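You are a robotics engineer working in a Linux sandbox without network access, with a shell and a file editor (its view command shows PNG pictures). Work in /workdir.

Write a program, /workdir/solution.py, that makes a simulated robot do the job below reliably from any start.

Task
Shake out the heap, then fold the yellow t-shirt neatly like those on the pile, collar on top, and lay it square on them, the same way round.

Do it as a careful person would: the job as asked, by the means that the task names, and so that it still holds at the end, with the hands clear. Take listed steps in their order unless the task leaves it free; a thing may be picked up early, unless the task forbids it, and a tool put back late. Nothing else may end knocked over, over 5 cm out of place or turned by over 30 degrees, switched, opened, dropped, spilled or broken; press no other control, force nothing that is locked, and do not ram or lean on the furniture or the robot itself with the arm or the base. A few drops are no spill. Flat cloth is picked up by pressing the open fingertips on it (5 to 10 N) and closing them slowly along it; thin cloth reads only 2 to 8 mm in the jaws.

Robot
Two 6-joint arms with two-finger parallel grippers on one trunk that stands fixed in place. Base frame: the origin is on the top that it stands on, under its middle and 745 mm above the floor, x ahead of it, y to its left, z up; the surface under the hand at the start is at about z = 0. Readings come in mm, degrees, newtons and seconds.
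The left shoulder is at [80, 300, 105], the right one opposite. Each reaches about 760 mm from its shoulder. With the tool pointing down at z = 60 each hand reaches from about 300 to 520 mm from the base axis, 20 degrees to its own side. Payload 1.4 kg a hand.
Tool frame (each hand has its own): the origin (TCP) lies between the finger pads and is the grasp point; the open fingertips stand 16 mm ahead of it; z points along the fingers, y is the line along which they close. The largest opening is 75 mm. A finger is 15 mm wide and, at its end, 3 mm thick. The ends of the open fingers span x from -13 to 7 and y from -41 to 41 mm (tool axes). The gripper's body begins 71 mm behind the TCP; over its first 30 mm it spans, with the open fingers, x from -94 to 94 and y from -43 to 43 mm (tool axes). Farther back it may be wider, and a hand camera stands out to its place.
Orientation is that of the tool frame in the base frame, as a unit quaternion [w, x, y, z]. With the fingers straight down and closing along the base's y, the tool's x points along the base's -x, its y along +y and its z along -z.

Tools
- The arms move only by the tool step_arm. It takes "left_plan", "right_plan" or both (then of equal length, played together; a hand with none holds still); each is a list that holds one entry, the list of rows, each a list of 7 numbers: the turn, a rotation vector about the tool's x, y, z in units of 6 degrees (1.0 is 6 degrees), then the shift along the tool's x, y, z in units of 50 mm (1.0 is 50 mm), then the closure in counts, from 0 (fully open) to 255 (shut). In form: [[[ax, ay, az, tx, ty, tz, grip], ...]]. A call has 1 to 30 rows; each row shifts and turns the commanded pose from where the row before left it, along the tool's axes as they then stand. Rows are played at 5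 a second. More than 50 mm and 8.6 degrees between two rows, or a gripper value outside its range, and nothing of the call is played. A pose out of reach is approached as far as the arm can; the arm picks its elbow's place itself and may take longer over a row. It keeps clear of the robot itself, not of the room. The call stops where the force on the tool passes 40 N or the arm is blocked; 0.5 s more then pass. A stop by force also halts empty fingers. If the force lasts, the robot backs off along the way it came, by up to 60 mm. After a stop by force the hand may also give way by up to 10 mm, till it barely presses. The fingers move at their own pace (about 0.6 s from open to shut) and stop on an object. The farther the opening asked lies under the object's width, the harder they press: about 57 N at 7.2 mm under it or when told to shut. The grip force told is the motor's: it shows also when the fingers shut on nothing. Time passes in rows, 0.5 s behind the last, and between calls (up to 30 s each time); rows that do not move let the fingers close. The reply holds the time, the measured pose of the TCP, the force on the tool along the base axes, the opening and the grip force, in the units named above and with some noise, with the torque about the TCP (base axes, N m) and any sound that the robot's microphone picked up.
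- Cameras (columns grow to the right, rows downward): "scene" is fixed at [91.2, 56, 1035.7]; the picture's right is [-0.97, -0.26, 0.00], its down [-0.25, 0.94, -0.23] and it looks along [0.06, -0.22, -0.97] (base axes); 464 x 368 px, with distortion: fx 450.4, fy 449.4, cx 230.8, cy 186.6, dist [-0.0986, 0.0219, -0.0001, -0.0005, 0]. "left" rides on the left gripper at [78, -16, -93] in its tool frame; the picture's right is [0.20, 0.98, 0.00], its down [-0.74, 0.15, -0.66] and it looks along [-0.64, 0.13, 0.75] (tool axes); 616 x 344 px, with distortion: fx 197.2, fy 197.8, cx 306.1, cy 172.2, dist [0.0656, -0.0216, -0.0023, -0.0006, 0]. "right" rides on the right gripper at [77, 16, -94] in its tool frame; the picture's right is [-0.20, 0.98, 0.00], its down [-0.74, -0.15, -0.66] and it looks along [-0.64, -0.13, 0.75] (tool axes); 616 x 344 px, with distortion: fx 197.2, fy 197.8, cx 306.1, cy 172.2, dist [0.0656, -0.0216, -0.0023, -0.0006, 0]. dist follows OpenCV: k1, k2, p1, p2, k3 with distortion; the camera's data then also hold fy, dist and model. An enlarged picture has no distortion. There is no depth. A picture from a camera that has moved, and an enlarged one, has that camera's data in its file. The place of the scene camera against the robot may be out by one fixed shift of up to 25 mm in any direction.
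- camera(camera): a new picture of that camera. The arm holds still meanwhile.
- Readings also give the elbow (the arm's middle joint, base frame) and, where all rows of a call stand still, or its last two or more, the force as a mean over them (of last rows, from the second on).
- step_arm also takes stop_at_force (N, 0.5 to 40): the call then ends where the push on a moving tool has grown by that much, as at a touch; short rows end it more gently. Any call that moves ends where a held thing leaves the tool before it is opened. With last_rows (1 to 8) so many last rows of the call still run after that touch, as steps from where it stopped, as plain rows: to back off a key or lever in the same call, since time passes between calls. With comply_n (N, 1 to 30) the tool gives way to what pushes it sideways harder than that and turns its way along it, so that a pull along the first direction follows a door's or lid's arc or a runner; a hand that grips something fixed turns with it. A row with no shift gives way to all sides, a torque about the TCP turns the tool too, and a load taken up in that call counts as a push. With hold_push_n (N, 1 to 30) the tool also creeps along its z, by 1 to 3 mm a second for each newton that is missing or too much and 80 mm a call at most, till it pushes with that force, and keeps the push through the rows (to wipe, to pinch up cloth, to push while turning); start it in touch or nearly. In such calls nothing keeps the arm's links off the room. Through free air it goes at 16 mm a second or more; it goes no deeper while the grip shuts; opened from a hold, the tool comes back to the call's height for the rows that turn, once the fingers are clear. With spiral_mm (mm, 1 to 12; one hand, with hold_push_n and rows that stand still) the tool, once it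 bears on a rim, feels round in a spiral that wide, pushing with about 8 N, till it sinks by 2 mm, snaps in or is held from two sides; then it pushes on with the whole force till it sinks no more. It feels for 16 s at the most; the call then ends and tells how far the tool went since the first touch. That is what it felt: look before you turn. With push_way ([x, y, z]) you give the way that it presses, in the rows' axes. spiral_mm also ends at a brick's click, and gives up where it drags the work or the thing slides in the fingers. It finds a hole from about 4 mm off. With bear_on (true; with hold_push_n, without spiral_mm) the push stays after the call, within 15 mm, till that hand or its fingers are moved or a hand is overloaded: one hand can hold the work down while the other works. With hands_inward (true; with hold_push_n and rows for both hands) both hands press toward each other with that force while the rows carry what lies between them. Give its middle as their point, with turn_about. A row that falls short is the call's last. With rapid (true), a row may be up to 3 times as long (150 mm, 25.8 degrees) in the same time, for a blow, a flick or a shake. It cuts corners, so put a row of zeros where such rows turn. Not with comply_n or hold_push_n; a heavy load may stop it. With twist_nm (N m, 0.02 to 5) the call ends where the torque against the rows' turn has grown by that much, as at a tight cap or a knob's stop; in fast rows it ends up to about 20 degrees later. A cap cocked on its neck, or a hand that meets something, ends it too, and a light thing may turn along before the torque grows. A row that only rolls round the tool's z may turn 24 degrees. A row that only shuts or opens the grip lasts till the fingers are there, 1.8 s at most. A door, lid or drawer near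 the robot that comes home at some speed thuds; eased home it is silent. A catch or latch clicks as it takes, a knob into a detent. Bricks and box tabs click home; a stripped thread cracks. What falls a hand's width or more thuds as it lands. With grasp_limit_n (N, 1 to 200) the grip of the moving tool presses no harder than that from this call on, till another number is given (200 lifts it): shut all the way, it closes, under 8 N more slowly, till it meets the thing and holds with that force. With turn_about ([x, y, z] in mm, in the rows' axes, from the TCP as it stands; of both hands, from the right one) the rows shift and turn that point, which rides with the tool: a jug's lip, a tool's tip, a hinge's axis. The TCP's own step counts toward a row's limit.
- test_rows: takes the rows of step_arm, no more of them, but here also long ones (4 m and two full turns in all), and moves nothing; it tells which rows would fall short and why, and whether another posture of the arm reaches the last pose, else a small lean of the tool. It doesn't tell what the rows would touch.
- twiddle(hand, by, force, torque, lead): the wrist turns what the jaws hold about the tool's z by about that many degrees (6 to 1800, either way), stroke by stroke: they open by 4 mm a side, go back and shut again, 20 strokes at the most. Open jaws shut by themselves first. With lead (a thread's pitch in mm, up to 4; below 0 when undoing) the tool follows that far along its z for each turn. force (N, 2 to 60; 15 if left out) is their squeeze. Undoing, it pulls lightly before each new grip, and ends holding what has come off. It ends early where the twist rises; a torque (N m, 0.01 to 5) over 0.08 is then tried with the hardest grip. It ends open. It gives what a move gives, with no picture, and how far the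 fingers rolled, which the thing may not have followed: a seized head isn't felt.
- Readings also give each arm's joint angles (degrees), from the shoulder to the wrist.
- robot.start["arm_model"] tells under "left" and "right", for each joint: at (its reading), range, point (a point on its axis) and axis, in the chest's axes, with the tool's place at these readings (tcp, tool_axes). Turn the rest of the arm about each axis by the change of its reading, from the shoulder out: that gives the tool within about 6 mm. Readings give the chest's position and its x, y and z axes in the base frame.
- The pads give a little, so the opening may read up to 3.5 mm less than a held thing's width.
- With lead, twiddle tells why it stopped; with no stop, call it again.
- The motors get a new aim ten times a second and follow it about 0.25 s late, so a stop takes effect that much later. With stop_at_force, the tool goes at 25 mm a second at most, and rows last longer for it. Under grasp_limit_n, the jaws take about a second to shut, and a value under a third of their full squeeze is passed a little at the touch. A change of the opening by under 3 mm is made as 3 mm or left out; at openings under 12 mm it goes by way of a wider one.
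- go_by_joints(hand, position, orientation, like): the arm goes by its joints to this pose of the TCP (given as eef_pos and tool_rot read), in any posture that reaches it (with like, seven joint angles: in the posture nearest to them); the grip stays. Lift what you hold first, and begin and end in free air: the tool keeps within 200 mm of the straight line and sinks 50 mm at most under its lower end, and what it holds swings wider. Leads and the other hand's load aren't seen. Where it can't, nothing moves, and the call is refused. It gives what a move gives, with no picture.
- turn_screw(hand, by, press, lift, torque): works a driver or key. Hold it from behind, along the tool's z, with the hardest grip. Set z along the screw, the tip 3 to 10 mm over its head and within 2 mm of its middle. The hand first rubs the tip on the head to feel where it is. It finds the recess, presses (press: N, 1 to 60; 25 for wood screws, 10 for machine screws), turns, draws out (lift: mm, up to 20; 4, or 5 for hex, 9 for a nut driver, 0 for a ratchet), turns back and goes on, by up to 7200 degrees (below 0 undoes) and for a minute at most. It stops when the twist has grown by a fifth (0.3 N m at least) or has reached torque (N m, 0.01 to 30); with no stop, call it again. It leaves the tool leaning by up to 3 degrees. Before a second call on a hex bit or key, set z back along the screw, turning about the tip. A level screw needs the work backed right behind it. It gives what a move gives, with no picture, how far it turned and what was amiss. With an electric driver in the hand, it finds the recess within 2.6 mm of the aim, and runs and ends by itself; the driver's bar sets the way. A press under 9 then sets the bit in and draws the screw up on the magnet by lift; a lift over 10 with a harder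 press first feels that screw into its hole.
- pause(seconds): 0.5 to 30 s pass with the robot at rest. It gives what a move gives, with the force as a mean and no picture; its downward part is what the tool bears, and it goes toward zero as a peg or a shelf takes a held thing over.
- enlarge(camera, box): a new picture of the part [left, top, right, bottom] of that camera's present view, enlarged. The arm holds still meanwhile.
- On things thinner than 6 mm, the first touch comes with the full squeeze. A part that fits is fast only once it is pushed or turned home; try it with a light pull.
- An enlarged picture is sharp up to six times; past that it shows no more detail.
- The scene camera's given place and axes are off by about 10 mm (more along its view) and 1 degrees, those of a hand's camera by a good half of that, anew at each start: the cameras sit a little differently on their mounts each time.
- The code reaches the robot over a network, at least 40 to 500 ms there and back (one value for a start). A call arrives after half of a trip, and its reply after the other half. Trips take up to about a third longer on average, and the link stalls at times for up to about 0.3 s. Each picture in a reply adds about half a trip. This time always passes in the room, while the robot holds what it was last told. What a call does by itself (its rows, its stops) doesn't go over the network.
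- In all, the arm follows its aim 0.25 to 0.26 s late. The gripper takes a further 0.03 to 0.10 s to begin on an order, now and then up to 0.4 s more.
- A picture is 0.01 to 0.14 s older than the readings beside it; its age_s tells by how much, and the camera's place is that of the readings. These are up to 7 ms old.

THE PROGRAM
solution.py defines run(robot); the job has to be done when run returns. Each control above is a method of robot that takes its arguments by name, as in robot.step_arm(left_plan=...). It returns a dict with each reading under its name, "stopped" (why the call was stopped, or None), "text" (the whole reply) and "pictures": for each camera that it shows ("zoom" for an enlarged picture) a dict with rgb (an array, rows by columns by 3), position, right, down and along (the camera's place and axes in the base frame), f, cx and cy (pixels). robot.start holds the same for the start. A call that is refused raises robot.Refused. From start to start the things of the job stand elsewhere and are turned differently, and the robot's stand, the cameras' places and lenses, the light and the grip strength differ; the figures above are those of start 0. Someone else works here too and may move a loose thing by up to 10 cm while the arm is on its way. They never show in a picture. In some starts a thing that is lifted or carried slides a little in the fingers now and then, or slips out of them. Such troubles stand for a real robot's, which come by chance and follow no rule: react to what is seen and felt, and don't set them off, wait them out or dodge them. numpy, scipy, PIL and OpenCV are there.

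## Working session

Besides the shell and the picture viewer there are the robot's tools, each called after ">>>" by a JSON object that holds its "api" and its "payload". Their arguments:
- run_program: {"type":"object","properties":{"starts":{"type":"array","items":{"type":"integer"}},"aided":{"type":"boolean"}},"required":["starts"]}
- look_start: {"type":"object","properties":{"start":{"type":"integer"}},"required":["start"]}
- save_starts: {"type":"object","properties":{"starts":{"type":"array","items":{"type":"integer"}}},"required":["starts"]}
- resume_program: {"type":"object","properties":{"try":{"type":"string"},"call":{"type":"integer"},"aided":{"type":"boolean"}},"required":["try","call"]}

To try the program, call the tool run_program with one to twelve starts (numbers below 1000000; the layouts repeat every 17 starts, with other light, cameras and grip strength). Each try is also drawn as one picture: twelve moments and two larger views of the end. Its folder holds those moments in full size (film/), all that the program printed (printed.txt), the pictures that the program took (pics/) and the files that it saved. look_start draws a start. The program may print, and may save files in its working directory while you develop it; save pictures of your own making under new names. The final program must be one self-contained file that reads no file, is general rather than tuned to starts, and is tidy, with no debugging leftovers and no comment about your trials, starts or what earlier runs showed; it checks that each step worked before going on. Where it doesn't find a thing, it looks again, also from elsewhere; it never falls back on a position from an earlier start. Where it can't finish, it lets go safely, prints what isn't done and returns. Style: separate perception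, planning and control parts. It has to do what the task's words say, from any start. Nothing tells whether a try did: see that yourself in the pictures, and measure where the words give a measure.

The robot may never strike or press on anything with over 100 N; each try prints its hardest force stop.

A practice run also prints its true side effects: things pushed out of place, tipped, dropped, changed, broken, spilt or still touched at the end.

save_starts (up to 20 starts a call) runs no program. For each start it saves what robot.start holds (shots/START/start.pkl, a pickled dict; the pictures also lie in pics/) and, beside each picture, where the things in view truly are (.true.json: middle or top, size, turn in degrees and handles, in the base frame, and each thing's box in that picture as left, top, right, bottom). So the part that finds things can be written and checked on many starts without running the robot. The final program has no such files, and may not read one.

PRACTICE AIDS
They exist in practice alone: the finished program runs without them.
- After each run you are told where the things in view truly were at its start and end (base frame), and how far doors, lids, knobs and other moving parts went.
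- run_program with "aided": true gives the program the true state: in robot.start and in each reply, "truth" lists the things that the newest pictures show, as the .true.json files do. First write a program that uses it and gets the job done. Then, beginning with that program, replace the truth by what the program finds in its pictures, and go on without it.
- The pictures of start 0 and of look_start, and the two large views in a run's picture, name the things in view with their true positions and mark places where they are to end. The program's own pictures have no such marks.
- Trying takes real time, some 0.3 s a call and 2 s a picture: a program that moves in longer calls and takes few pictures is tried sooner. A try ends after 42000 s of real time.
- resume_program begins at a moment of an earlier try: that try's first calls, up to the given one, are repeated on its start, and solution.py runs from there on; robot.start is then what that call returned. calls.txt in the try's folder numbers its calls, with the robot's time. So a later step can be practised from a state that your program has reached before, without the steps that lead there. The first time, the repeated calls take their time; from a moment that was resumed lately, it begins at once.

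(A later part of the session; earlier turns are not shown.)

```bash
cd /workdir; cat src/j_job.py
```

```text
from h_moves import *
# =============================================================================
# The job
# =============================================================================

PACKET_TOP = PILE_TOP + 28.0
SURVEY_FIT, FLAT_FIT, FOLDED_FIT = 0.8, 0.62, 0.45
EDGE_TOLERANCE, SIZE_TOLERANCE, ATTEMPTS = 33.0, 38.0, 2
NEAT_BULGE, WORST_BULGE = 14.0, 45.0


class Job:
    def __init__(self, robot):
        self.station = Station(robot)
        self.handler = Handler(self.station)
        self.arms, self.cell = self.station.arms, self.station.cell
        self.cloth = self.shape = self.frame = self.fit = None
        self.pile_hand = self.home = self.pile = None
        self.top, self.surveys, self.first_side = (pink, PILE_TOP), [9, 7], 0.0

    def prepare(self):
        self.pile_hand, glimpsed = self.station.spot_pile()
        self.cell.open_side = SIDE[self.pile_hand]
        area, centre = patch_in(self.station.view_from_above(self.pile_hand, glimpsed), *self.top)
        place = centre if area else glimpsed
        self.station.robot.note('pile at', glimpsed, area, centre)  # DEV
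        self.station.calibrate(place)
        self.pile = self.find_pile(place)

    def locate(self, shape, guess, shift=80, turn=25):
        """Looks at the shirt, which should have this shape, and tells how well it has."""
        self.cloth, self.shape = self.station.look(15.0 if shape is FOLDED else 4.0), shape
        self.frame, self.fit = match(self.cloth, shape, guess, shift, turn)
        self.station.robot.show(None, self.cloth.rgb, [], [self.cloth.outline, self.frame.place(shape)])  # DEV
        self.station.robot.note('located', self.station.robot.name, self.frame.origin, round(self.frame.heading, 1), round(self.fit, 2), self.cloth.area)  # DEV
        return self.fit

    def stage(self, number, name):  # DEV
        self.station.robot.stage, self.station.robot.name, self.station.robot.probing = number, name, bool(number)  # DEV
# DEV
    @staticmethod
    def check(fine, trouble):
        if not fine:
            raise Untidy(trouble)

    def insist(self, step, *arguments):
        """Takes a step; where the fingers miss the cloth, looks again and repeats it."""
        for _ in range(3):
            try:
                return step(*arguments)
            except Missed as trouble:
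                self.station.robot.note('Missed', trouble)  # DEV
                if self.frame:
                    self.locate(self.shape, self.frame, 110, 15)
        return step(*arguments)

    def turns_over(self):
        """Whether the shirt has to be spread face up: the hands cannot turn it right round later, to face like the pile."""
        return abs(self.pile.heading) < 90

    def hang_by_tips(self, skirt, askew):
        self.cloth, self.frame = self.station.look(), None
        self.station.robot.show('heap', self.cloth.rgb, [grip.point for grip in tip_grips(self.cloth, skirt, askew)[0].values()])  # DEV
        self.handler.shake_out(tip_grips(self.cloth, skirt, askew), self.cloth, BY_CUFFS)
        return self.locate(pattern(end=295), Frame([480, 45 * self.cell.open_side], 180))

    def hang_by_hem(self):
        """A shirt that is to be folded where it lands is drawn as near as can be, so that its collar stays on the table."""
        lay = BY_HEM._replace(x=BY_HEM.x + 15 * self.turns_over())
        self.handler.shake_out([hem_grips(self.cloth, self.frame, slack) for slack in ((9, -27), (54, -63))], self.cloth, lay)
        return self.locate(pattern(), Frame([lay.x - 20, 0], lay.slant * self.cell.open_side))

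    def hang_by_flank(self):
        side, hands = self.cell.open_side, (self.pile_hand, OTHER[self.pile_hand])
        self.handler.shake_out([dict(zip(hands, flank_grips(self.cloth, self.frame, side)))], self.cloth, BY_FLANK)
        self.locate(SKIRT, Frame([340, 120 * side], -90 * side))

    def survey(self):
        if self.surveys and match(self.cloth, SKIRT, self.frame, 0, 0)[1] > SURVEY_FIT:
            self.station.survey(self.cloth, self.frame, self.surveys.pop(0))
            self.locate(self.shape, self.frame, 30, 5)

    def spread_out(self):
        """Shakes the shirt out by its tips until its hem shows, and then by the hem until all of it lies flat and smooth."""
        askew = False
        for number in range(10):
            if number >= V.get('hangs', 10): break  # DEV
            skirt = self.frame and find_skirt(self.cloth, self.frame)
            try:
                if skirt:
                    self.shape, self.frame = SKIRT, skirt
                    self.survey()
                    self.stage('1', 'hem')  # DEV
                    with contextlib.suppress(NoWay, Missed):
                        if self.insist(self.hang_by_hem) < FLAT_FIT or abs(self.frame.heading) > 12:
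                            continue
                        skirt = self.frame
                        if (self.cloth.flower is not None) != self.turns_over():
                            self.stage('', 'flank')  # DEV
                            self.insist(self.hang_by_flank)
                            continue
                        if V.pop('creased', 0): self.stage('', 'cuff'); self.insist(self.hang_by_tips, skirt, askew); continue  # DEV
                        if number > 4 or not is_creased(self.cloth, self.frame):
                            return self.survey()
                self.stage('', 'cuff')  # DEV
                self.insist(self.hang_by_tips, skirt, askew)
                askew = True
            except Slipped:
                self.station.robot.note('Slipped')  # DEV
                self.frame, askew = None, False
        raise Setback("the shirt does not come to lie flat")

    def hang_by_side(self, folded):
        """Lays the shirt out face down, hanging from the line of its first fold, or from that fold if it is there."""
        side, hands = self.cell.open_side, (self.pile_hand, OTHER[self.pile_hand])
        if folded:
            self.handler.shake_out([fold_edge_grips(self.cloth, self.frame, -side, slack) for slack in (18, 36)], self.cloth, BY_FOLD)
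        else:
            self.handler.shake_out([dict(zip(hands, fold_line_grips(self.cloth, self.frame, side, inset)))
                                    for inset in (15, 24, 35, 50)], self.cloth, BY_FOLD_LINE)
        return self.locate(without_corner(pattern([-side]), side), Frame([316, 192 * side], (BY_FOLD.slant - 90) * side))

    def turn_over(self):
        """Hangs the shirt up by one side, and again by the fold that this gives while it does not lie spread in its place."""
        self.stage('2', 'sidehang')  # DEV
        for number in range(3):
            self.check(self.insist(self.hang_by_side, number > 0) > FOLDED_FIT, "the shirt did not land flat when it was turned over")
            self.stage(f'2{"abcd"[number]}', 'rehang')  # DEV
            if number < V.get('rehang', 0): continue  # DEV
            marks = SPREAD_MARKS if number else SPREAD_MARKS + [COLLAR_MARK]
            if covers(self.cloth, self.frame, marks, self.cell.open_side) and 292 < self.frame.place([CROSS_FOLD, 0])[0] < 336:
                return

    def fold_side(self, side, shape):
        """Folds in what sticks out on one side, with both hands at once if they can, and looks for the shape that gives."""
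        moves = side_fold(self.cloth, self.frame, side, self.first_side)
        if not moves:
            return
        try:
            self.handler.carry([moves], self.cloth, 40.0, gently=True)
        except NoWay:
            self.station.robot.note('one by one')  # DEV
            for move in moves:
                self.handler.carry([[move]], self.cloth, 40.0, gently=True)
        self.locate(shape, self.frame, 20, 5)

    def fold_sides(self):
        """Folds both sides over the back; a shirt that lies face up is turned over with the first of them."""
        side = self.first_side = self.cell.open_side * (1 if self.cloth.flower is None else -1)
        if self.cloth.flower is None:
            self.stage('2', 'side')  # DEV
            self.insist(self.fold_side, side, without_fold(side))
        else:
            self.turn_over()
        self.stage('3', 'side')  # DEV
        self.insist(self.fold_side, -side, STRIP)
        self.stage('', 'tuck')  # DEV
        for loose in (side, -side):
            with contextlib.suppress(NoWay, Missed):
                self.insist(self.fold_side, loose, STRIP)
        self.check(self.fit > FOLDED_FIT, "the sides are not folded in straight")

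    def fold_across(self):
        self.handler.carry(cross_folds(self.cloth, self.frame, self.first_side), self.cloth)
        self.check(self.locate(FOLDED, self.frame, 40, 10) > FOLDED_FIT, "the hem did not come to lie on the shoulders")
        self.station.robot.note('packet', np.ptp(self.frame.local(self.cloth.outline), axis=0))  # DEV

    def see_top(self, place):
        colour, z = self.top
        return self.station.look_at_pile(self.pile_hand, place, colour, z - 6)

    def find_pile(self, place):
        """The frame of the pile that stands near a place."""
        for _ in range(3):
            top = self.see_top(place)
            if np.linalg.norm(top.centre - place) < 30:
                break
            place = top.centre
        pile, fit = folded_frame(top, self.pile)
        self.station.robot.show('pile', top.rgb, [top.flower], [top.outline, pile.place(PILED)])  # DEV
        self.station.robot.note('pile', pile.place(FOLDED_MIDDLE), round(pile.heading, 1), round(fit, 2), top.area, pile.local(top.flower), self.station.robot.things())  # DEV
        return pile

    def way_onto(self, pile):
        """Moves by which the hands can lay the shirt on a pile that stands there, or None."""
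        self.cell.pile = pile
        options = (stacking(self.cloth, self.frame, self.first_side, pile, hold) for hold in HOLDS)
        options = (stacking(self.cloth, self.frame, self.first_side, pile, hold) for hold in HOLDS if hold not in V.get('skip', ()))  # DEV
        return next((moves for moves in options if any(carries(self.cell, self.arms.now, moves, 45.0))), None)

    def off_home(self):
        """How far the pile stands from where it belongs."""
        return np.linalg.norm(self.pile.place(FOLDED_MIDDLE) - self.home.place(FOLDED_MIDDLE)) if self.home else 0.0

    def slide_pile(self, goal):
        self.cell.pile = None
        path, self.pile = dragging(self.cell, self.pile_hand, self.pile, goal), goal
        self.pile = self.find_pile(self.handler.drag(self.pile_hand, path))

    def fetch_pile(self):
        """Slides the pile to where both hands reach it."""
        self.pile = self.find_pile(self.pile.place(FOLDED_MIDDLE))
        self.home = self.home or self.pile
        for goal in itertools.islice(filter(self.way_onto, pile_places(self.cloth, self.frame, self.first_side, self.pile)), 3):
            self.station.robot.note('goal', goal.place(FOLDED_MIDDLE), goal.heading)  # DEV
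            self.slide_pile(goal)
            if self.way_onto(self.pile):
                return
        raise NoWay("there is no place where both hands reach the pile")

    def lay_on(self):
        self.check(self.fit > FOLDED_FIT, "the folded shirt has come apart")
        moves = self.way_onto(self.pile)
        if not moves:
            raise NoWay("the hands cannot take the shirt to the pile")
        self.handler.carry([moves], self.cloth)
        self.top = (yellow, PACKET_TOP)

    def square_up(self):
        """Tucks in the lower half where it has sprung out, on the side that was folded first; gives the shirt as it then lies."""
        place, side = self.pile.place(FOLDED_MIDDLE), self.first_side
        top = self.see_top(place)
        for _ in range(2):
            u, line, excess = bulge(top, self.pile, side)
            excess = V.get('tuck') or excess  # DEV
            if NEAT_BULGE < excess < WORST_BULGE:
                self.station.robot.show('before', top.rgb, [], [top.outline, self.pile.place(PILED)])  # DEV
                self.station.robot.note('bulge', side, round(u), round(line), round(excess))  # DEV
                with contextlib.suppress(NoWay):
                    self.handler.tuck(tucks(self.cell, self.pile, side, u, line, excess))
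                    top = self.see_top(place)
        return top

    def lies_square(self, top):
        """Whether the shirt lies face up and square on the pile."""
        self.station.robot.show('top', top.rgb, [], [top.outline, self.pile.place(PILED)])  # DEV
        self.station.robot.note('margins', margins(top, self.pile), top.flower is not None and self.pile.local(top.flower), self.station.robot.things())  # DEV
        self.station.robot.close_ups(self)  # DEV
        beyond = margins(top, self.pile)
        return top.flower is not None and abs(beyond).max() < EDGE_TOLERANCE and abs(beyond[:2] + beyond[2:]).max() < SIZE_TOLERANCE

    def return_pile(self):
        """Pushes the board back to its place stroke by stroke, and looks after each where the top shirt has got to."""
        self.cell.pile = None
        outline = self.pile.local(self.see_top(self.pile.place(FOLDED_MIDDLE)).outline[::8])
        for _ in range(9):
            if self.off_home() < 22:
                break
            strokes = push_strokes(self.pile, waypoint(self.pile, self.home))
            try:
                self.pile = guess = self.handler.push(pushes(self.cell, (self.pile_hand, OTHER[self.pile_hand]), strokes))
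            except NoWay:
                self.station.robot.trace()  # DEV
                break
            top = self.see_top(guess.place(FOLDED_MIDDLE))
            seen, fit = match(top, outline, Frame(top.centre, guess.heading, outline.mean(0)), 20, 30)
            if fit > FLAT_FIT or np.linalg.norm(top.centre - guess.place(outline.mean(0))) > 90:
                self.pile = seen
            self.station.robot.show('back', top.rgb, [], [top.outline, self.pile.place(outline)])  # DEV
            self.station.robot.note('back', guess.place(FOLDED_MIDDLE), round(guess.heading), '->', self.pile.place(FOLDED_MIDDLE), round(self.pile.heading), round(fit, 2), self.station.robot.things())  # DEV
        self.station.robot.close_ups(self, 'home')  # DEV
        if self.off_home() > 40 or abs(wrap(self.pile.heading - self.home.heading)) > 25:
            raise Setback("the pile is not quite back in its place")

    def attempt(self):
        self.spread_out()
        self.fold_sides()
        self.stage('4', 'half')  # DEV
        self.insist(self.fold_across)
        self.fetch_pile()
        self.stage('5', 'half')  # DEV
        self.insist(self.lay_on)
        self.check(self.lies_square(self.square_up()), "the shirt does not lie square on the pile")

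    def clear_pile(self):
        """Draws the yellow shirt off the pile."""
        self.cell.pile, self.top, place = self.pile, (yellow, PILE_TOP), self.pile.place(FOLDED_MIDDLE)
        for _ in range(6):
            cloth = self.see_top(place)
            self.station.robot.show('clear', cloth.rgb, [], [cloth.outline, self.pile.place(PILED)])  # DEV
            options = clearing(cloth, self.pile, self.cell.open_side)
            if not options:
                break
            with contextlib.suppress(Missed):
                self.handler.carry(options, cloth)
        self.top = (pink, PILE_TOP)
        self.pile = self.find_pile(place)

    def start_over(self):
        """Leaves the shirt on the table, and the pile out of the way."""
        self.handler.put_down()
        self.frame = None
        self.stage('', 'over')  # DEV
        if self.off_home() > 40:
            self.clear_pile()
            self.slide_pile(self.home)
        self.cell.pile = None

    def do(self):
        self.prepare()
        for attempts_left in reversed(range(ATTEMPTS)):
            try:
                return self.attempt()
            except Setback as trouble:
                self.station.robot.note('Setback', trouble)  # DEV
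                self.station.robot.trace()  # DEV
                if V.get('once'): raise  # DEV
                if not attempts_left:
                    raise
                print(f"Starting over: {trouble}.")
            self.start_over()

    def tidy_up(self):
        self.handler.put_down()
        if V.get('stay'): return  # DEV
        if self.off_home() > 22:
            self.return_pile()


def run(robot):
    job, troubles = Job(robot), []
    robot.job(job)  # DEV
    for part in (job.do, job.tidy_up, job.station.withdraw):
        try:
            part()
        except (Setback, robot.Refused) as trouble:
            robot.trace()  # DEV
            troubles.append(str(trouble))
    print(f"Not done: {'; '.join(troubles)}." if troubles else "The shirt lies folded on the pile.")
```

```bash
cd /workdir; cat src/i_plans.py | head -420
```

```text
from c_reach import *
from g_shirt import *
# =============================================================================
# Planning: grips, and the courses along which the cloth is carried
# =============================================================================
# A move is (grip, course); a course lists the fingertips' x, y and z and how far the cloth has been turned.

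CORNER_INSET, OVERHANG, STROKE_ROOM, RELEASE_LEAN, TAUT, HEADWAY, PACKET_TWIST = 21.0, 15.0, 25.0, 45.0, 23.0, 35.0, 36.0
# Ways to hold the folded shirt, best first: the hands' span, and how far the hand may turn on the side that was folded first
# and on the other. A hand that pinches aslant shifts the two halves against each other.
HOLDS = ((124, 9, 9), (124, 9, 18), (131, 9, 9), (120, 9, 9), (120, 9, 18), (131, 9, 18), (124, 9, 27), (124, 18, 18), (135, 18, 18),
         (135, 27, 27), (150, 45, 45))
# Row by row as the fingers shut, the shares that are left of a grip's opening, sweep and roll.
CLOSING = np.array([(1, 1, 1), (0.85, 0.6, 0.4), (0.62, 0.35, 0.2), (0.4, 0.15, 0.05), (0.18, 0.03, 0), (0, 0.01, 0), (0, 0, 0)])
ARC = np.array([(0.08, 0.3), (0.3, 0.62), (0.5, 0.7), (0.7, 0.6), (0.92, 0.22), (1.0, 0.0)])


class Bite(NamedTuple):
    """How far in an edge is gripped, how far the hand dips for it, and the least that its layers read in the jaws."""
    depth: float
    dip: float
    gap: float


HEM, FLANK, PACKET = Bite(26, 1.5, 1.7), Bite(22, 2.0, 1.3), Bite(37, 8.5, 4.5)
DOUBLE_HEM, DOUBLE_FLANK = Bite(34, 6.0, 2.9), Bite(30, 4.5, 2.9)


class Grip:
    """A pinch whose fingertips come down on both sides of `point` and meet there."""
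    sweep, dip, roll, skid, gap, twist = 0.0, 0.0, 0.0, 0.0, EMPTY_GAP, 180.0

    def __init__(self, point, outward, opening=42.0, slack=(-45, 45), z=0.0):
        self.point, self.outward, self.opening, self.slack, self.z = np.asarray(point, float), unit(outward), opening, slack, z

    def spins(self, hand):
        heading = bearing(self.point - foot(hand))
        return [heading + wrap(bearing(self.outward) + quarter - heading) for quarter in (90, -90)]

    def sense(self, spin):
        return np.sign(direction(spin + 90) @ self.outward)

    def choices(self, cell, hand, spin):
        sense = self.sense(spin)
        return cell.choices(hand, at_height(self.point, self.z), spin, self.slack, [-sense * (self.dip + self.roll)],
                            stroke=(sense * self.sweep, sense * self.roll))

    def widening(self, closed):
        """How much farther the fingers must open to pass the edge when the pinch ends in this pose."""
        return obliquity(closed[3] - bearing(self.outward) - 90) if self.sweep else 1.0

    def width(self, closed):
        return min(self.opening * self.widening(closed), OPEN)

    def closing(self, closed, more_dip=0.0):
        """The poses from where the open fingers come down to where they are shut."""
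        sense, sweep = self.sense(closed[3]), self.sweep * self.widening(closed)
        cants = (self.dip + more_dip + self.roll * (1 - CLOSING[:, 2:])) / self.widening(closed)
        poses = stroked(np.tile(closed, (len(CLOSING), 1)), sense * sweep * CLOSING[:, 1:2], sense * (self.dip + self.roll - cants))
        poses[:, :2] -= self.skid * (closed[4:] @ direction(closed[3])) * direction(closed[3])
        return poses + sweep * np.radians(cants[0]) * CLOSING[:, :1] * UP


class Scoop(Grip):
    """A grip that takes all layers at an edge: one finger holds them down, the other sweeps in along the table.

    The hand dips towards the sweeping finger, and rolls farther that way as friction bends the wrist back.
    """
    roll, run_up = 6.0, 11.0

    def __init__(self, edge, outward, bite, slack=(-36, 36)):
        super().__init__(edge - bite.depth * unit(outward), outward, bite.depth + self.run_up, slack)
        self.sweep, self.dip, self.gap = self.opening / 2, bite.dip, bite.gap


class SlantScoop(Scoop):
    """A scoop that meets its edge aslant, and so must allow for the mm that the fingertips skid for each degree of tilt."""
    run_up, skid = 17.0, 0.25


def by_hand(grips):
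    return dict(zip(SIDE, sorted(grips, key=lambda grip: -grip.point[1])))


def sleeve_grips(cloth, frame):
    """A pair of grips, if the shirt is that wide, level with the print: held any higher, its hem would land off the table."""
    u, v = frame.local(cloth.outline).T
    reach = {side: (side * v[abs(u - FLOWER[0]) < 4]).max(initial=0) for side in (1, -1)}
    if min(reach.values()) < HALF_WIDTH - 15:
        return []
    return [by_hand(Grip(frame.place([FLOWER[0], side * (far - 11)]), frame.way([0, side])) for side, far in reach.items())]


def tip_grips(cloth, skirt, askew):
    """Pairs of grips at the tips of the outline, the likeliest to be the cuffs first.

    On a heap those are the outermost sharp tips, other than the collar, which juts out most boldly. A shirt that was held
    `askew`, by a cuff and the opposite corner of the hem, lies with its other cuff farthest ahead.
    """
    tips = cloth.tips(45)
    if len(tips) < 2:
        raise Setback("the shirt shows no tips to hold it by")
    sharp = np.array([point for point, _, _ in tips[:max(sum(share < 0.345 for _, _, share in tips), 2)]])
    doubt = 40 * (np.linalg.norm(sharp - (cloth.tips(70) or tips)[0][0], axis=1) < 70)
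    wanted = sharp[[(sharp[:, 1] - doubt).argmax(), (sharp[:, 1] + doubt).argmin()]]
    if skirt:
        wanted = skirt.place(CUFF * [[1, 1], [1, -1]])
    elif askew:
        far = max((point for point, _, _ in tips), key=lambda point: point[0])
        wanted = [far, max(wanted, key=lambda point: np.linalg.norm(point - far))]
    pairs = [pair for pair in itertools.combinations(tips, 2) if np.linalg.norm(pair[0][0] - pair[1][0]) > 120]
    pairs.sort(key=lambda pair: cdist(wanted, [pair[0][0], pair[1][0]]).min(1).sum())
    grips = [by_hand(Grip(point - 11 * outward, outward) for point, outward, _ in pair) for pair in pairs[:5]]
    return sleeve_grips(cloth, skirt) + grips if skirt else grips


def corner_grip(cloth, frame, side, slack):
    """A grip at a corner of the hem; `slack` is how far the hand may turn towards and away from the flank."""
    corner, down, aside = frame.place([0, side * HALF_WIDTH]), frame.way([-1, 0]), frame.way([0, side])
    near = [tip for tip, _, _ in cloth.tips(25) if np.linalg.norm(tip - corner) < 28]
    corner = near[0] if near else cloth.edge(corner, unit(down + aside))
    flank = cloth.edge(corner - 22 * down, aside, 3.0)
    return Scoop(cloth.edge(flank - 12 * aside, down, 3.0), down, HEM, side * np.array(slack))


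def hem_grips(cloth, frame, slack):
    return dict(zip(SIDE, (corner_grip(cloth, frame, side, slack) for side in ((1, -1) if abs(frame.heading) < 120 else (-1, 1)))))


def flank_grips(cloth, frame, side):
    """Grips at both ends of a flank: at the hem and under the sleeve."""
    outward = frame.way([0, side])
    edge = cloth.edge(frame.place([225, side * HALF_WIDTH]), outward, 4.0, 30.0)
    return corner_grip(cloth, frame, side, (45, -45)), Scoop(edge, outward, HEM, (-45, 45))


def fold_line_grips(cloth, frame, side, inset):
    """Grips at the hem and at the shoulder, on the line along which that side is folded."""
    up = frame.way([1, 0])
    hem = cloth.edge(frame.place([0, side * (HEM_FOLD - 7)]), -up, 3.0)
    shoulder = cloth.edge(frame.place([407, side * (SIDE_FOLD - 4)]), up, 3.0)
    return Scoop(hem, -up, HEM._replace(depth=21)), Grip(shoulder - inset * up, frame.way([-0.35, side]))


def fold_edge_grips(cloth, frame, side, slack):
    """Grips at both ends of a side's fold; the hands may turn by `slack`."""
    outward, hem = frame.way([0, side]), frame.local(cloth.edge(frame.place([0, side * (HEM_FOLD - 20)]), frame.way([-1, 0])))[0]
    edges = [cloth.edge(frame.place([u, side * fold_line(u)]), outward, 5.0, 30.0) for u in (hem + 13, 380)]
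    return by_hand(Scoop(edge, outward, DOUBLE_FLANK, (-slack, slack)) for edge in edges)


def crosswise(frame):
    return abs(frame.heading) > 45


def fold_over(grip, target, z):
    """The move that carries a grip over the line halfway to its target."""
    share, rise = ARC.T[:, :, None]
    way = target - grip.point
    return grip, np.hstack([grip.point + share * way, rise * np.linalg.norm(way) / 2 + grip.z + share * (z - grip.z), 0 * share])


def side_fold(cloth, frame, side, first):
    """The moves that fold in what lies beyond one side's fold line, at the sleeve and nearest to the hem.

    A bunched sleeve is carried farther, since it lengthens on the way. The upper flap lies loose, so it is drawn tighter.
    """
    (u, v), outward, moves = (frame.local(cloth.outline) * [1, side]).T, frame.way([0, side]), []
    beyond = v - fold_line(u)
    aims = ((-7, 0), (-7, 15)) if crosswise(frame) else ((0, 0), (6, -1) if side == first else (2, -10))
    for upper in (True, False):
        zone = u > CROSS_FOLD + 15 if upper else u < CROSS_FOLD - 45
        overhang = beyond[zone].max(initial=0)
        if overhang > OVERHANG + 13 * (not upper):
            tip = u[zone & (beyond > overhang - min(40, 0.4 * overhang))]
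            at = min((tip.min() + tip.max()) / 2, np.inf if upper else tip.min() + 22)
            edge = cloth.edge(frame.place([at, side * (fold_line(at) + overhang)]), outward)
            grip = Scoop(edge, outward, FLANK._replace(depth=np.clip(0.35 * overhang, FLANK.depth, 27)))
            held, (wider, ahead) = frame.local(grip.point), aims[upper]
            bunched = upper * np.interp(overhang, [60, 90, 150], [0, 10, 0])
            line = min(fold_line(at) + wider - bunched, side * held[1] - 14)
            moves.append(fold_over(grip, frame.place([held[0] + ahead, 2 * side * line - held[1]]), 13.0))
    return moves


def flanks(cloth, frame, u):
    """The v of both edges of a shirt whose sides are folded in."""
    edges = frame.local([cloth.edge(frame.place([u, side * fold_line(u)]), frame.way([0, side])) for side in (1, -1)])
    return np.clip(abs(edges[:, 1]), fold_line(u) - 10, fold_line(u) + 14) * [1, -1]


def end_grip(frame, edge, bite, slack):
    """A grip on one side of the folded shirt's lower end; the hand may turn by `slack` to make room for the other."""
    return Scoop(edge, frame.way([-1, 0]), bite, np.sign(frame.local(edge)[1]) * np.array([27, -slack]))


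def flank_grip(cloth, frame, side):
    """A grip near the hem that sweeps in aslant over the folded flank; on the robot's side the hand leans, and needs more depth."""
    outward = frame.way([0, side])
    u, inset, depth = (19, 11, 36) if outward[0] < -0.7 else (22, 0, DOUBLE_FLANK.depth)
    edge = cloth.edge(frame.place([u, side * HEM_FOLD]), outward, 4.0, 30.0) - inset * outward
    return SlantScoop(edge, frame.way([-1, side]), DOUBLE_FLANK._replace(depth=depth), side * np.array([9, -18]))


def cross_folds(cloth, frame, first):
    """Pairs of moves that lay the hem over to the shoulders and draw it taut, the best for the shirt's heading first.

    They aim towards the side that was folded `first`, since the hem springs towards the other one, whose flap lies loose.
    """
    edges = flanks(cloth, frame, 35.0)
    places = edges - [CORNER_INSET, -CORNER_INSET]
    at_hem = [end_grip(frame, cloth.edge(frame.place([0, v]), frame.way([-1, 0])), DOUBLE_HEM, 63) for v in places]
    options = [(at_hem, 425.0, 6.0), ([flank_grip(cloth, frame, side) for side in (1, -1)], 412.0, 13.0)]
    options[1] = options[1][:2] + (V.get('aside', 13.0),)  # DEV
    for grips, hem, aside in options[::-1 if crosswise(frame) else 1]:
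        held = frame.local([grip.point for grip in grips])
        yield [fold_over(grip, frame.place([hem - u, v - edges.mean() + 4 * side + first * aside]), 17.0)
               for grip, (u, v), side in zip(grips, held, (1, -1))]


def swing(frame, first):
    """How far the folded shirt swings round, and drifts aside, while it is laid on the pile, since its two flaps are unlike."""
    return first * np.array((3.0, -3.0) if crosswise(frame) else (0.0, -4.0))


def stacking(cloth, frame, first, pile, hold):
    """The moves that lift the folded shirt by its fold and lay it on the pile, its other face up."""
    span, *slacks = hold
    middle = flanks(cloth, frame, CROSS_FOLD + 25).mean()
    places = first * (span / 2 * np.array([1, -1]) + (-3 if crosswise(frame) else 3))
    fold = frame.local([cloth.edge(frame.place([CROSS_FOLD, middle + v]), frame.way([-1, 0])) for v in places])[:, 0].mean()
    held = fold + PACKET.depth
    drop, end = LENGTH - held, held + (CROSS_FOLD - fold) / 2 - (7 if crosswise(frame) else 4)
    skew, drift = swing(frame, first)
    aim = Frame(pile.place([end, -drift]), pile.heading - skew)
    turn = wrap(aim.heading + 180 - frame.heading)
    lift = [(*frame.place([held + ahead, middle]), z, 0) for ahead, z in ((8, 35), (55, 125), (80, PILE_TOP + drop + HEADWAY))]
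    lay = [(*aim.place([ahead, 0]), PILE_TOP + z, turn)
           for ahead, z in ((drop + 30, drop + HEADWAY), (drop + 26, drop - 38), (0.63 * drop, 0.52 * drop), (50, 50), (0, 18))]
    course = np.vstack([lift, np.linspace(lift[-1], lay[0], 5)[1:-1], lay])
    spreads = np.r_[1.0, np.full(len(course) - 1, 1 + TAUT / span)]
    aside = np.pad(spreads * direction(frame.heading + course[:, 3] + 90), ((0, 2), (0, 0))).T
    grips = [end_grip(frame, frame.place([fold, middle + v]), PACKET, slack) for v, slack in zip(places, slacks)]
    for grip in grips:
        grip.twist = max(PACKET_TWIST, max(slacks) + 9)
    return [(grip, course + v * aside) for grip, v in zip(grips, places)]


def sequence(*stages):
    return {hand: [stage[hand] for stage in stages] for hand in stages[0]}


def pinches(cell, now, grips):
    """For each way round of the hands, the poses in which they can make their grips, as (cost, poses), cheapest first."""
    ways = [[(hand, grip.choices(cell, hand, spin)) for spin in grip.spins(hand)] for hand, grip in grips.items()]
    return [cell.matches(dict(choices), now) for choices in itertools.product(*ways)]


def approach(cell, now, poses, height=135.0):
    """Legs that bring the hands to a little above these poses."""
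    for rise in (60, 40):
        up = cell.rows({**now, **poses}, {hand: [p + rise * UP] for hand, p in poses.items()}, (), 80, 20)
        legs = up and cell.route(now, {hand: up[hand][-1] for hand in poses}, height)
        if legs:
            return legs
    raise NoWay(f"no clear path for the {' and '.join(poses)} hand")


def along_course(hand, closed, end, course):
    """Poses along a course, changing evenly from the one at the pinch to the one at its end."""
    travel = np.cumsum(np.linalg.norm(np.diff(np.vstack([closed[:3], course[:, :3]]), axis=0), axis=1))
    total, poses = course[-1, 3], []
    for (*point, turn), share in zip(course[:-1], travel / travel[-1]):
        heading = bearing(point[:2] - foot(hand))
        spin = (1 - share) * (closed[3] + turn) + share * (end[3] + turn - total)
        lean = (1 - share) * turned(closed[4:], turn) + share * turned(end[4:], turn - total)
        poses.append([*point, np.clip(spin, heading - 104, heading + 104), *lean])
    return np.vstack([on_tips(poses), end])


def leaving(held, way, opening, climb):
    """The poses of a hand that has opened towards one side, has stroked on that way, climbing, and has risen."""
    closing = tool_axes(held)[:, 1]
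    ahead = np.r_[np.sign(closing[:2] @ way) * closing[:2], np.zeros(4)]
    return held + opening * (np.c_[[0.5, 0.96, 1.08]] * ahead + abs(closing[2]) / 2 * UP) + np.c_[[1 + climb / 2, 1.5 + climb, 46]] * UP


def releasing(cell, now, ways, gently):
    """How far each hand opens, the paths on which they do, and the paths of the stroke and the rise, if there is room for them."""
    choices = itertools.product((38 if gently else 48, 34, 20, 8), repeat=len(ways))
    for choice in sorted(choices, key=lambda choice: -sum(choice) - min(choice)):
        openings = dict(zip(ways, choice))
        keys = {hand: leaving(now[hand], way, openings[hand], 10.0 * gently) for hand, way in ways.items()}
        opened = {hand: np.linspace(now[hand], poses[0], 4) for hand, poses in keys.items()}
        paths = cell.worst_strain(now, opened) < 1.3 and cell.rows(
            {**now, **{hand: poses[0] for hand, poses in keys.items()}}, {hand: poses[1:] for hand, poses in keys.items()}, (), 22.0, 20.0)
        if paths:
            return openings, opened, {hand: kept_up(path, max(openings[hand], 30)) for hand, path in paths.items()}
    return openings, opened, None


def kept_up(path, opening):
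    """The path, raised where leaning would bring one of the open fingertips lower than they start."""
    lowest = tips_of(path)[:, 2] - opening / 2 * abs(tool_axes(path)[:, 2, 1])
    return path + np.maximum(lowest[0] - lowest, 0)[:, None] * UP


def corrected(path, grip, course, held):
    """A path that ends where the cloth belongs which is really held, rather than the grip's point."""
    miss, way = np.clip(held - grip.point, -11, 11), unit(course[0, :2] - grip.point)
    shift = np.linspace(miss, turned(miss - 2 * (miss @ way) * way, course[-1, 3]), len(path))
    return path + np.pad(shift, ((0, 0), (0, 4)))


def landings(cell, hand, grip, closed, course):
    """The choices of poses in which to let go at the end of a course: the mirror image of the pinch is best.

    The arm sags as it arrives, so poses cost more in which the gripper's body is close over the table.
    """
    *tip, turn = course[-1]
    back = unit(grip.point - course[0, :2])
    sense, skew = grip.sense(closed[3]), round(2 * wrap(closed[3] - bearing(back) - 90, 180))
    lean = closed[4:] + (RELEASE_LEAN - closed[4:] @ back) * back
    slack = np.clip((min(skew, 0) - 27, max(skew, 0) + 27), skew - grip.twist, skew + grip.twist)
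    pairs, costs = cell.choices(hand, np.array(tip), closed[3] + turn - skew, slack, sense * np.array([48, 34, 18, 0, -18, -36]),
                                turned(lean, turn), (-sense * STROKE_ROOM, 0.0))
    lowest = pairs[:, 0, 2] + (tool_axes(pairs[:, 0])[:, 2] @ BODY_CORNERS.T).min(1) if len(pairs) else 0.0
    return pairs, costs + np.maximum(21 - lowest, 0) / 2


def end_crossed(courses):
    x, y = courses["right"][-1, :2] - courses["left"][-1, :2]
    return y > abs(x)


def carries(cell, now, moves, pace):
    """Ways to make one move, or two at once, best first, as (grips, poses at the pinch, paths, courses) by hand."""
    options = []
    for hands in itertools.permutations(SIDE, len(moves)):
        grips, courses = (dict(zip(hands, part)) for part in zip(*moves))
        if len(hands) > 1 and end_crossed(courses):
            continue
        for found in pinches(cell, now, grips):
            for cost, closed in found[:21:20]:
                choices = {hand: landings(cell, hand, grips[hand], closed[hand], courses[hand]) for hand in hands}
                options += [(cost + more, grips, courses, closed, end) for more, end in cell.matches(choices, now)[:1]]
    for cost, grips, courses, closed, end in sorted(options, key=lambda option: option[0])[:4]:
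        keys = {hand: along_course(hand, closed[hand], end[hand], courses[hand]) for hand in grips}
        paths = cell.rows({**now, **closed}, keys, [-1], pace, 15)
        cell.last_cost = cost  # DEV
        if paths:
            yield grips, closed, paths, courses


# =============================================================================
# Planning: holding the shirt up and laying it out
# =============================================================================

HANG_TOPS = ((565.0, 455.0), (600.0, 428.0))
LAY_SHIFTS = ((0, 0), (15, 0), (15, 15), (30, 15), (50, 25), (80, 35))


class Lay(NamedTuple):
    """How cloth that hangs `length` from the hands is laid out; y and slant count towards the pile's side."""
    length: float
    x: float
    y: float
    stroke: float
    slant: float = 0.0
    shakes: int = 0
    sweep: float = 50.0
    pace: float = 55.0
    widest: float = 0.0


BY_CUFFS = Lay(280, 220, 20, stroke=120, shakes=2, pace=70, widest=490)
BY_HEM = Lay(400, 175, 0, stroke=170, slant=5.0)
BY_FLANK = Lay(330, 200, 10, stroke=170)
BY_FOLD_LINE = Lay(222, 243, -12, stroke=150, slant=-3.0, sweep=180)
BY_FOLD = Lay(200, 248, -10, stroke=170, slant=-3.0, sweep=190)


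def holding(hand, xy, z, spin, under_shelf):
    """A pose for holding cloth: the higher and farther out it is, the more the tool leans."""
    heading, radius = bearing(xy - foot(hand)), np.linalg.norm(xy - foot(hand))
    lean = np.interp(z, [0, 140, 330, 460], [np.interp(radius, [160, 280, 520, 650], [-12, 16, 16, 45]), 45, 85, 100])
    if under_shelf:
        heading = np.interp(z, [200, 400], [heading, SIDE[hand] * np.interp(xy[1] * SIDE[hand], [-50, 120], [-15, 20])])
    roll = np.interp(z, [100, 350], [100, 70 if under_shelf else 103])
    return on_tips([*xy, z, heading + np.clip(spin - heading, -roll, roll), *(lean * direction(heading))])


class Hang:
    """Both hands holding the cloth, their fingertips `span` apart; `top` is the x and z to which they raise it."""

    def __init__(self, cell, span, spins, top):
        self.cell, self.span, self.spins, self.top = cell, span, spins, top

    def pair(self, middle, z, turn=0.0):
        return {hand: holding(hand, middle + side * self.span / 2 * direction(90 + turn), z, self.spins[hand] + turn,
                              side != self.cell.open_side) for hand, side in SIDE.items()}

    def aside(self, widest=0.0):
        """The y of the hands' middle that keeps them from under the shelf."""
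        return self.cell.open_side * max(widest / 2 - 118, self.span / 2 - 110)

    def aloft(self, x, z, widest=0.0):
        return self.pair([x, self.aside(widest)], z)

    def laying(self, now, lay):
        """Paths that shake the cloth, lower its edge to the table, and lay it out by drawing the hands back."""
        side, (far, high) = self.cell.open_side, self.top
        shakes = [self.aloft(far + 10, z) for z in (high - 85, high + 5) * lay.shakes]
        for shaking, (more, inward) in itertools.product((shakes, []) if shakes else ([],), LAY_SHIFTS):
            x, stages = lay.x + more, []
            for ahead, z in ((620, np.clip(lay.length + 35, 400, high)), (620, lay.length + 14), (620 - lay.sweep, lay.length - 18),
                             (min(x + 200, 770 - lay.sweep - 0.85 * lay.length), 158), (x + 55, 42), (x, 4)):
                y = lay.y - inward + (ahead - x) * np.tan(np.radians(lay.slant))
                y = max(y, side * self.aside()) if z > 295 else y
                stages.append(self.pair([ahead, side * y], z, side * lay.slant))
```

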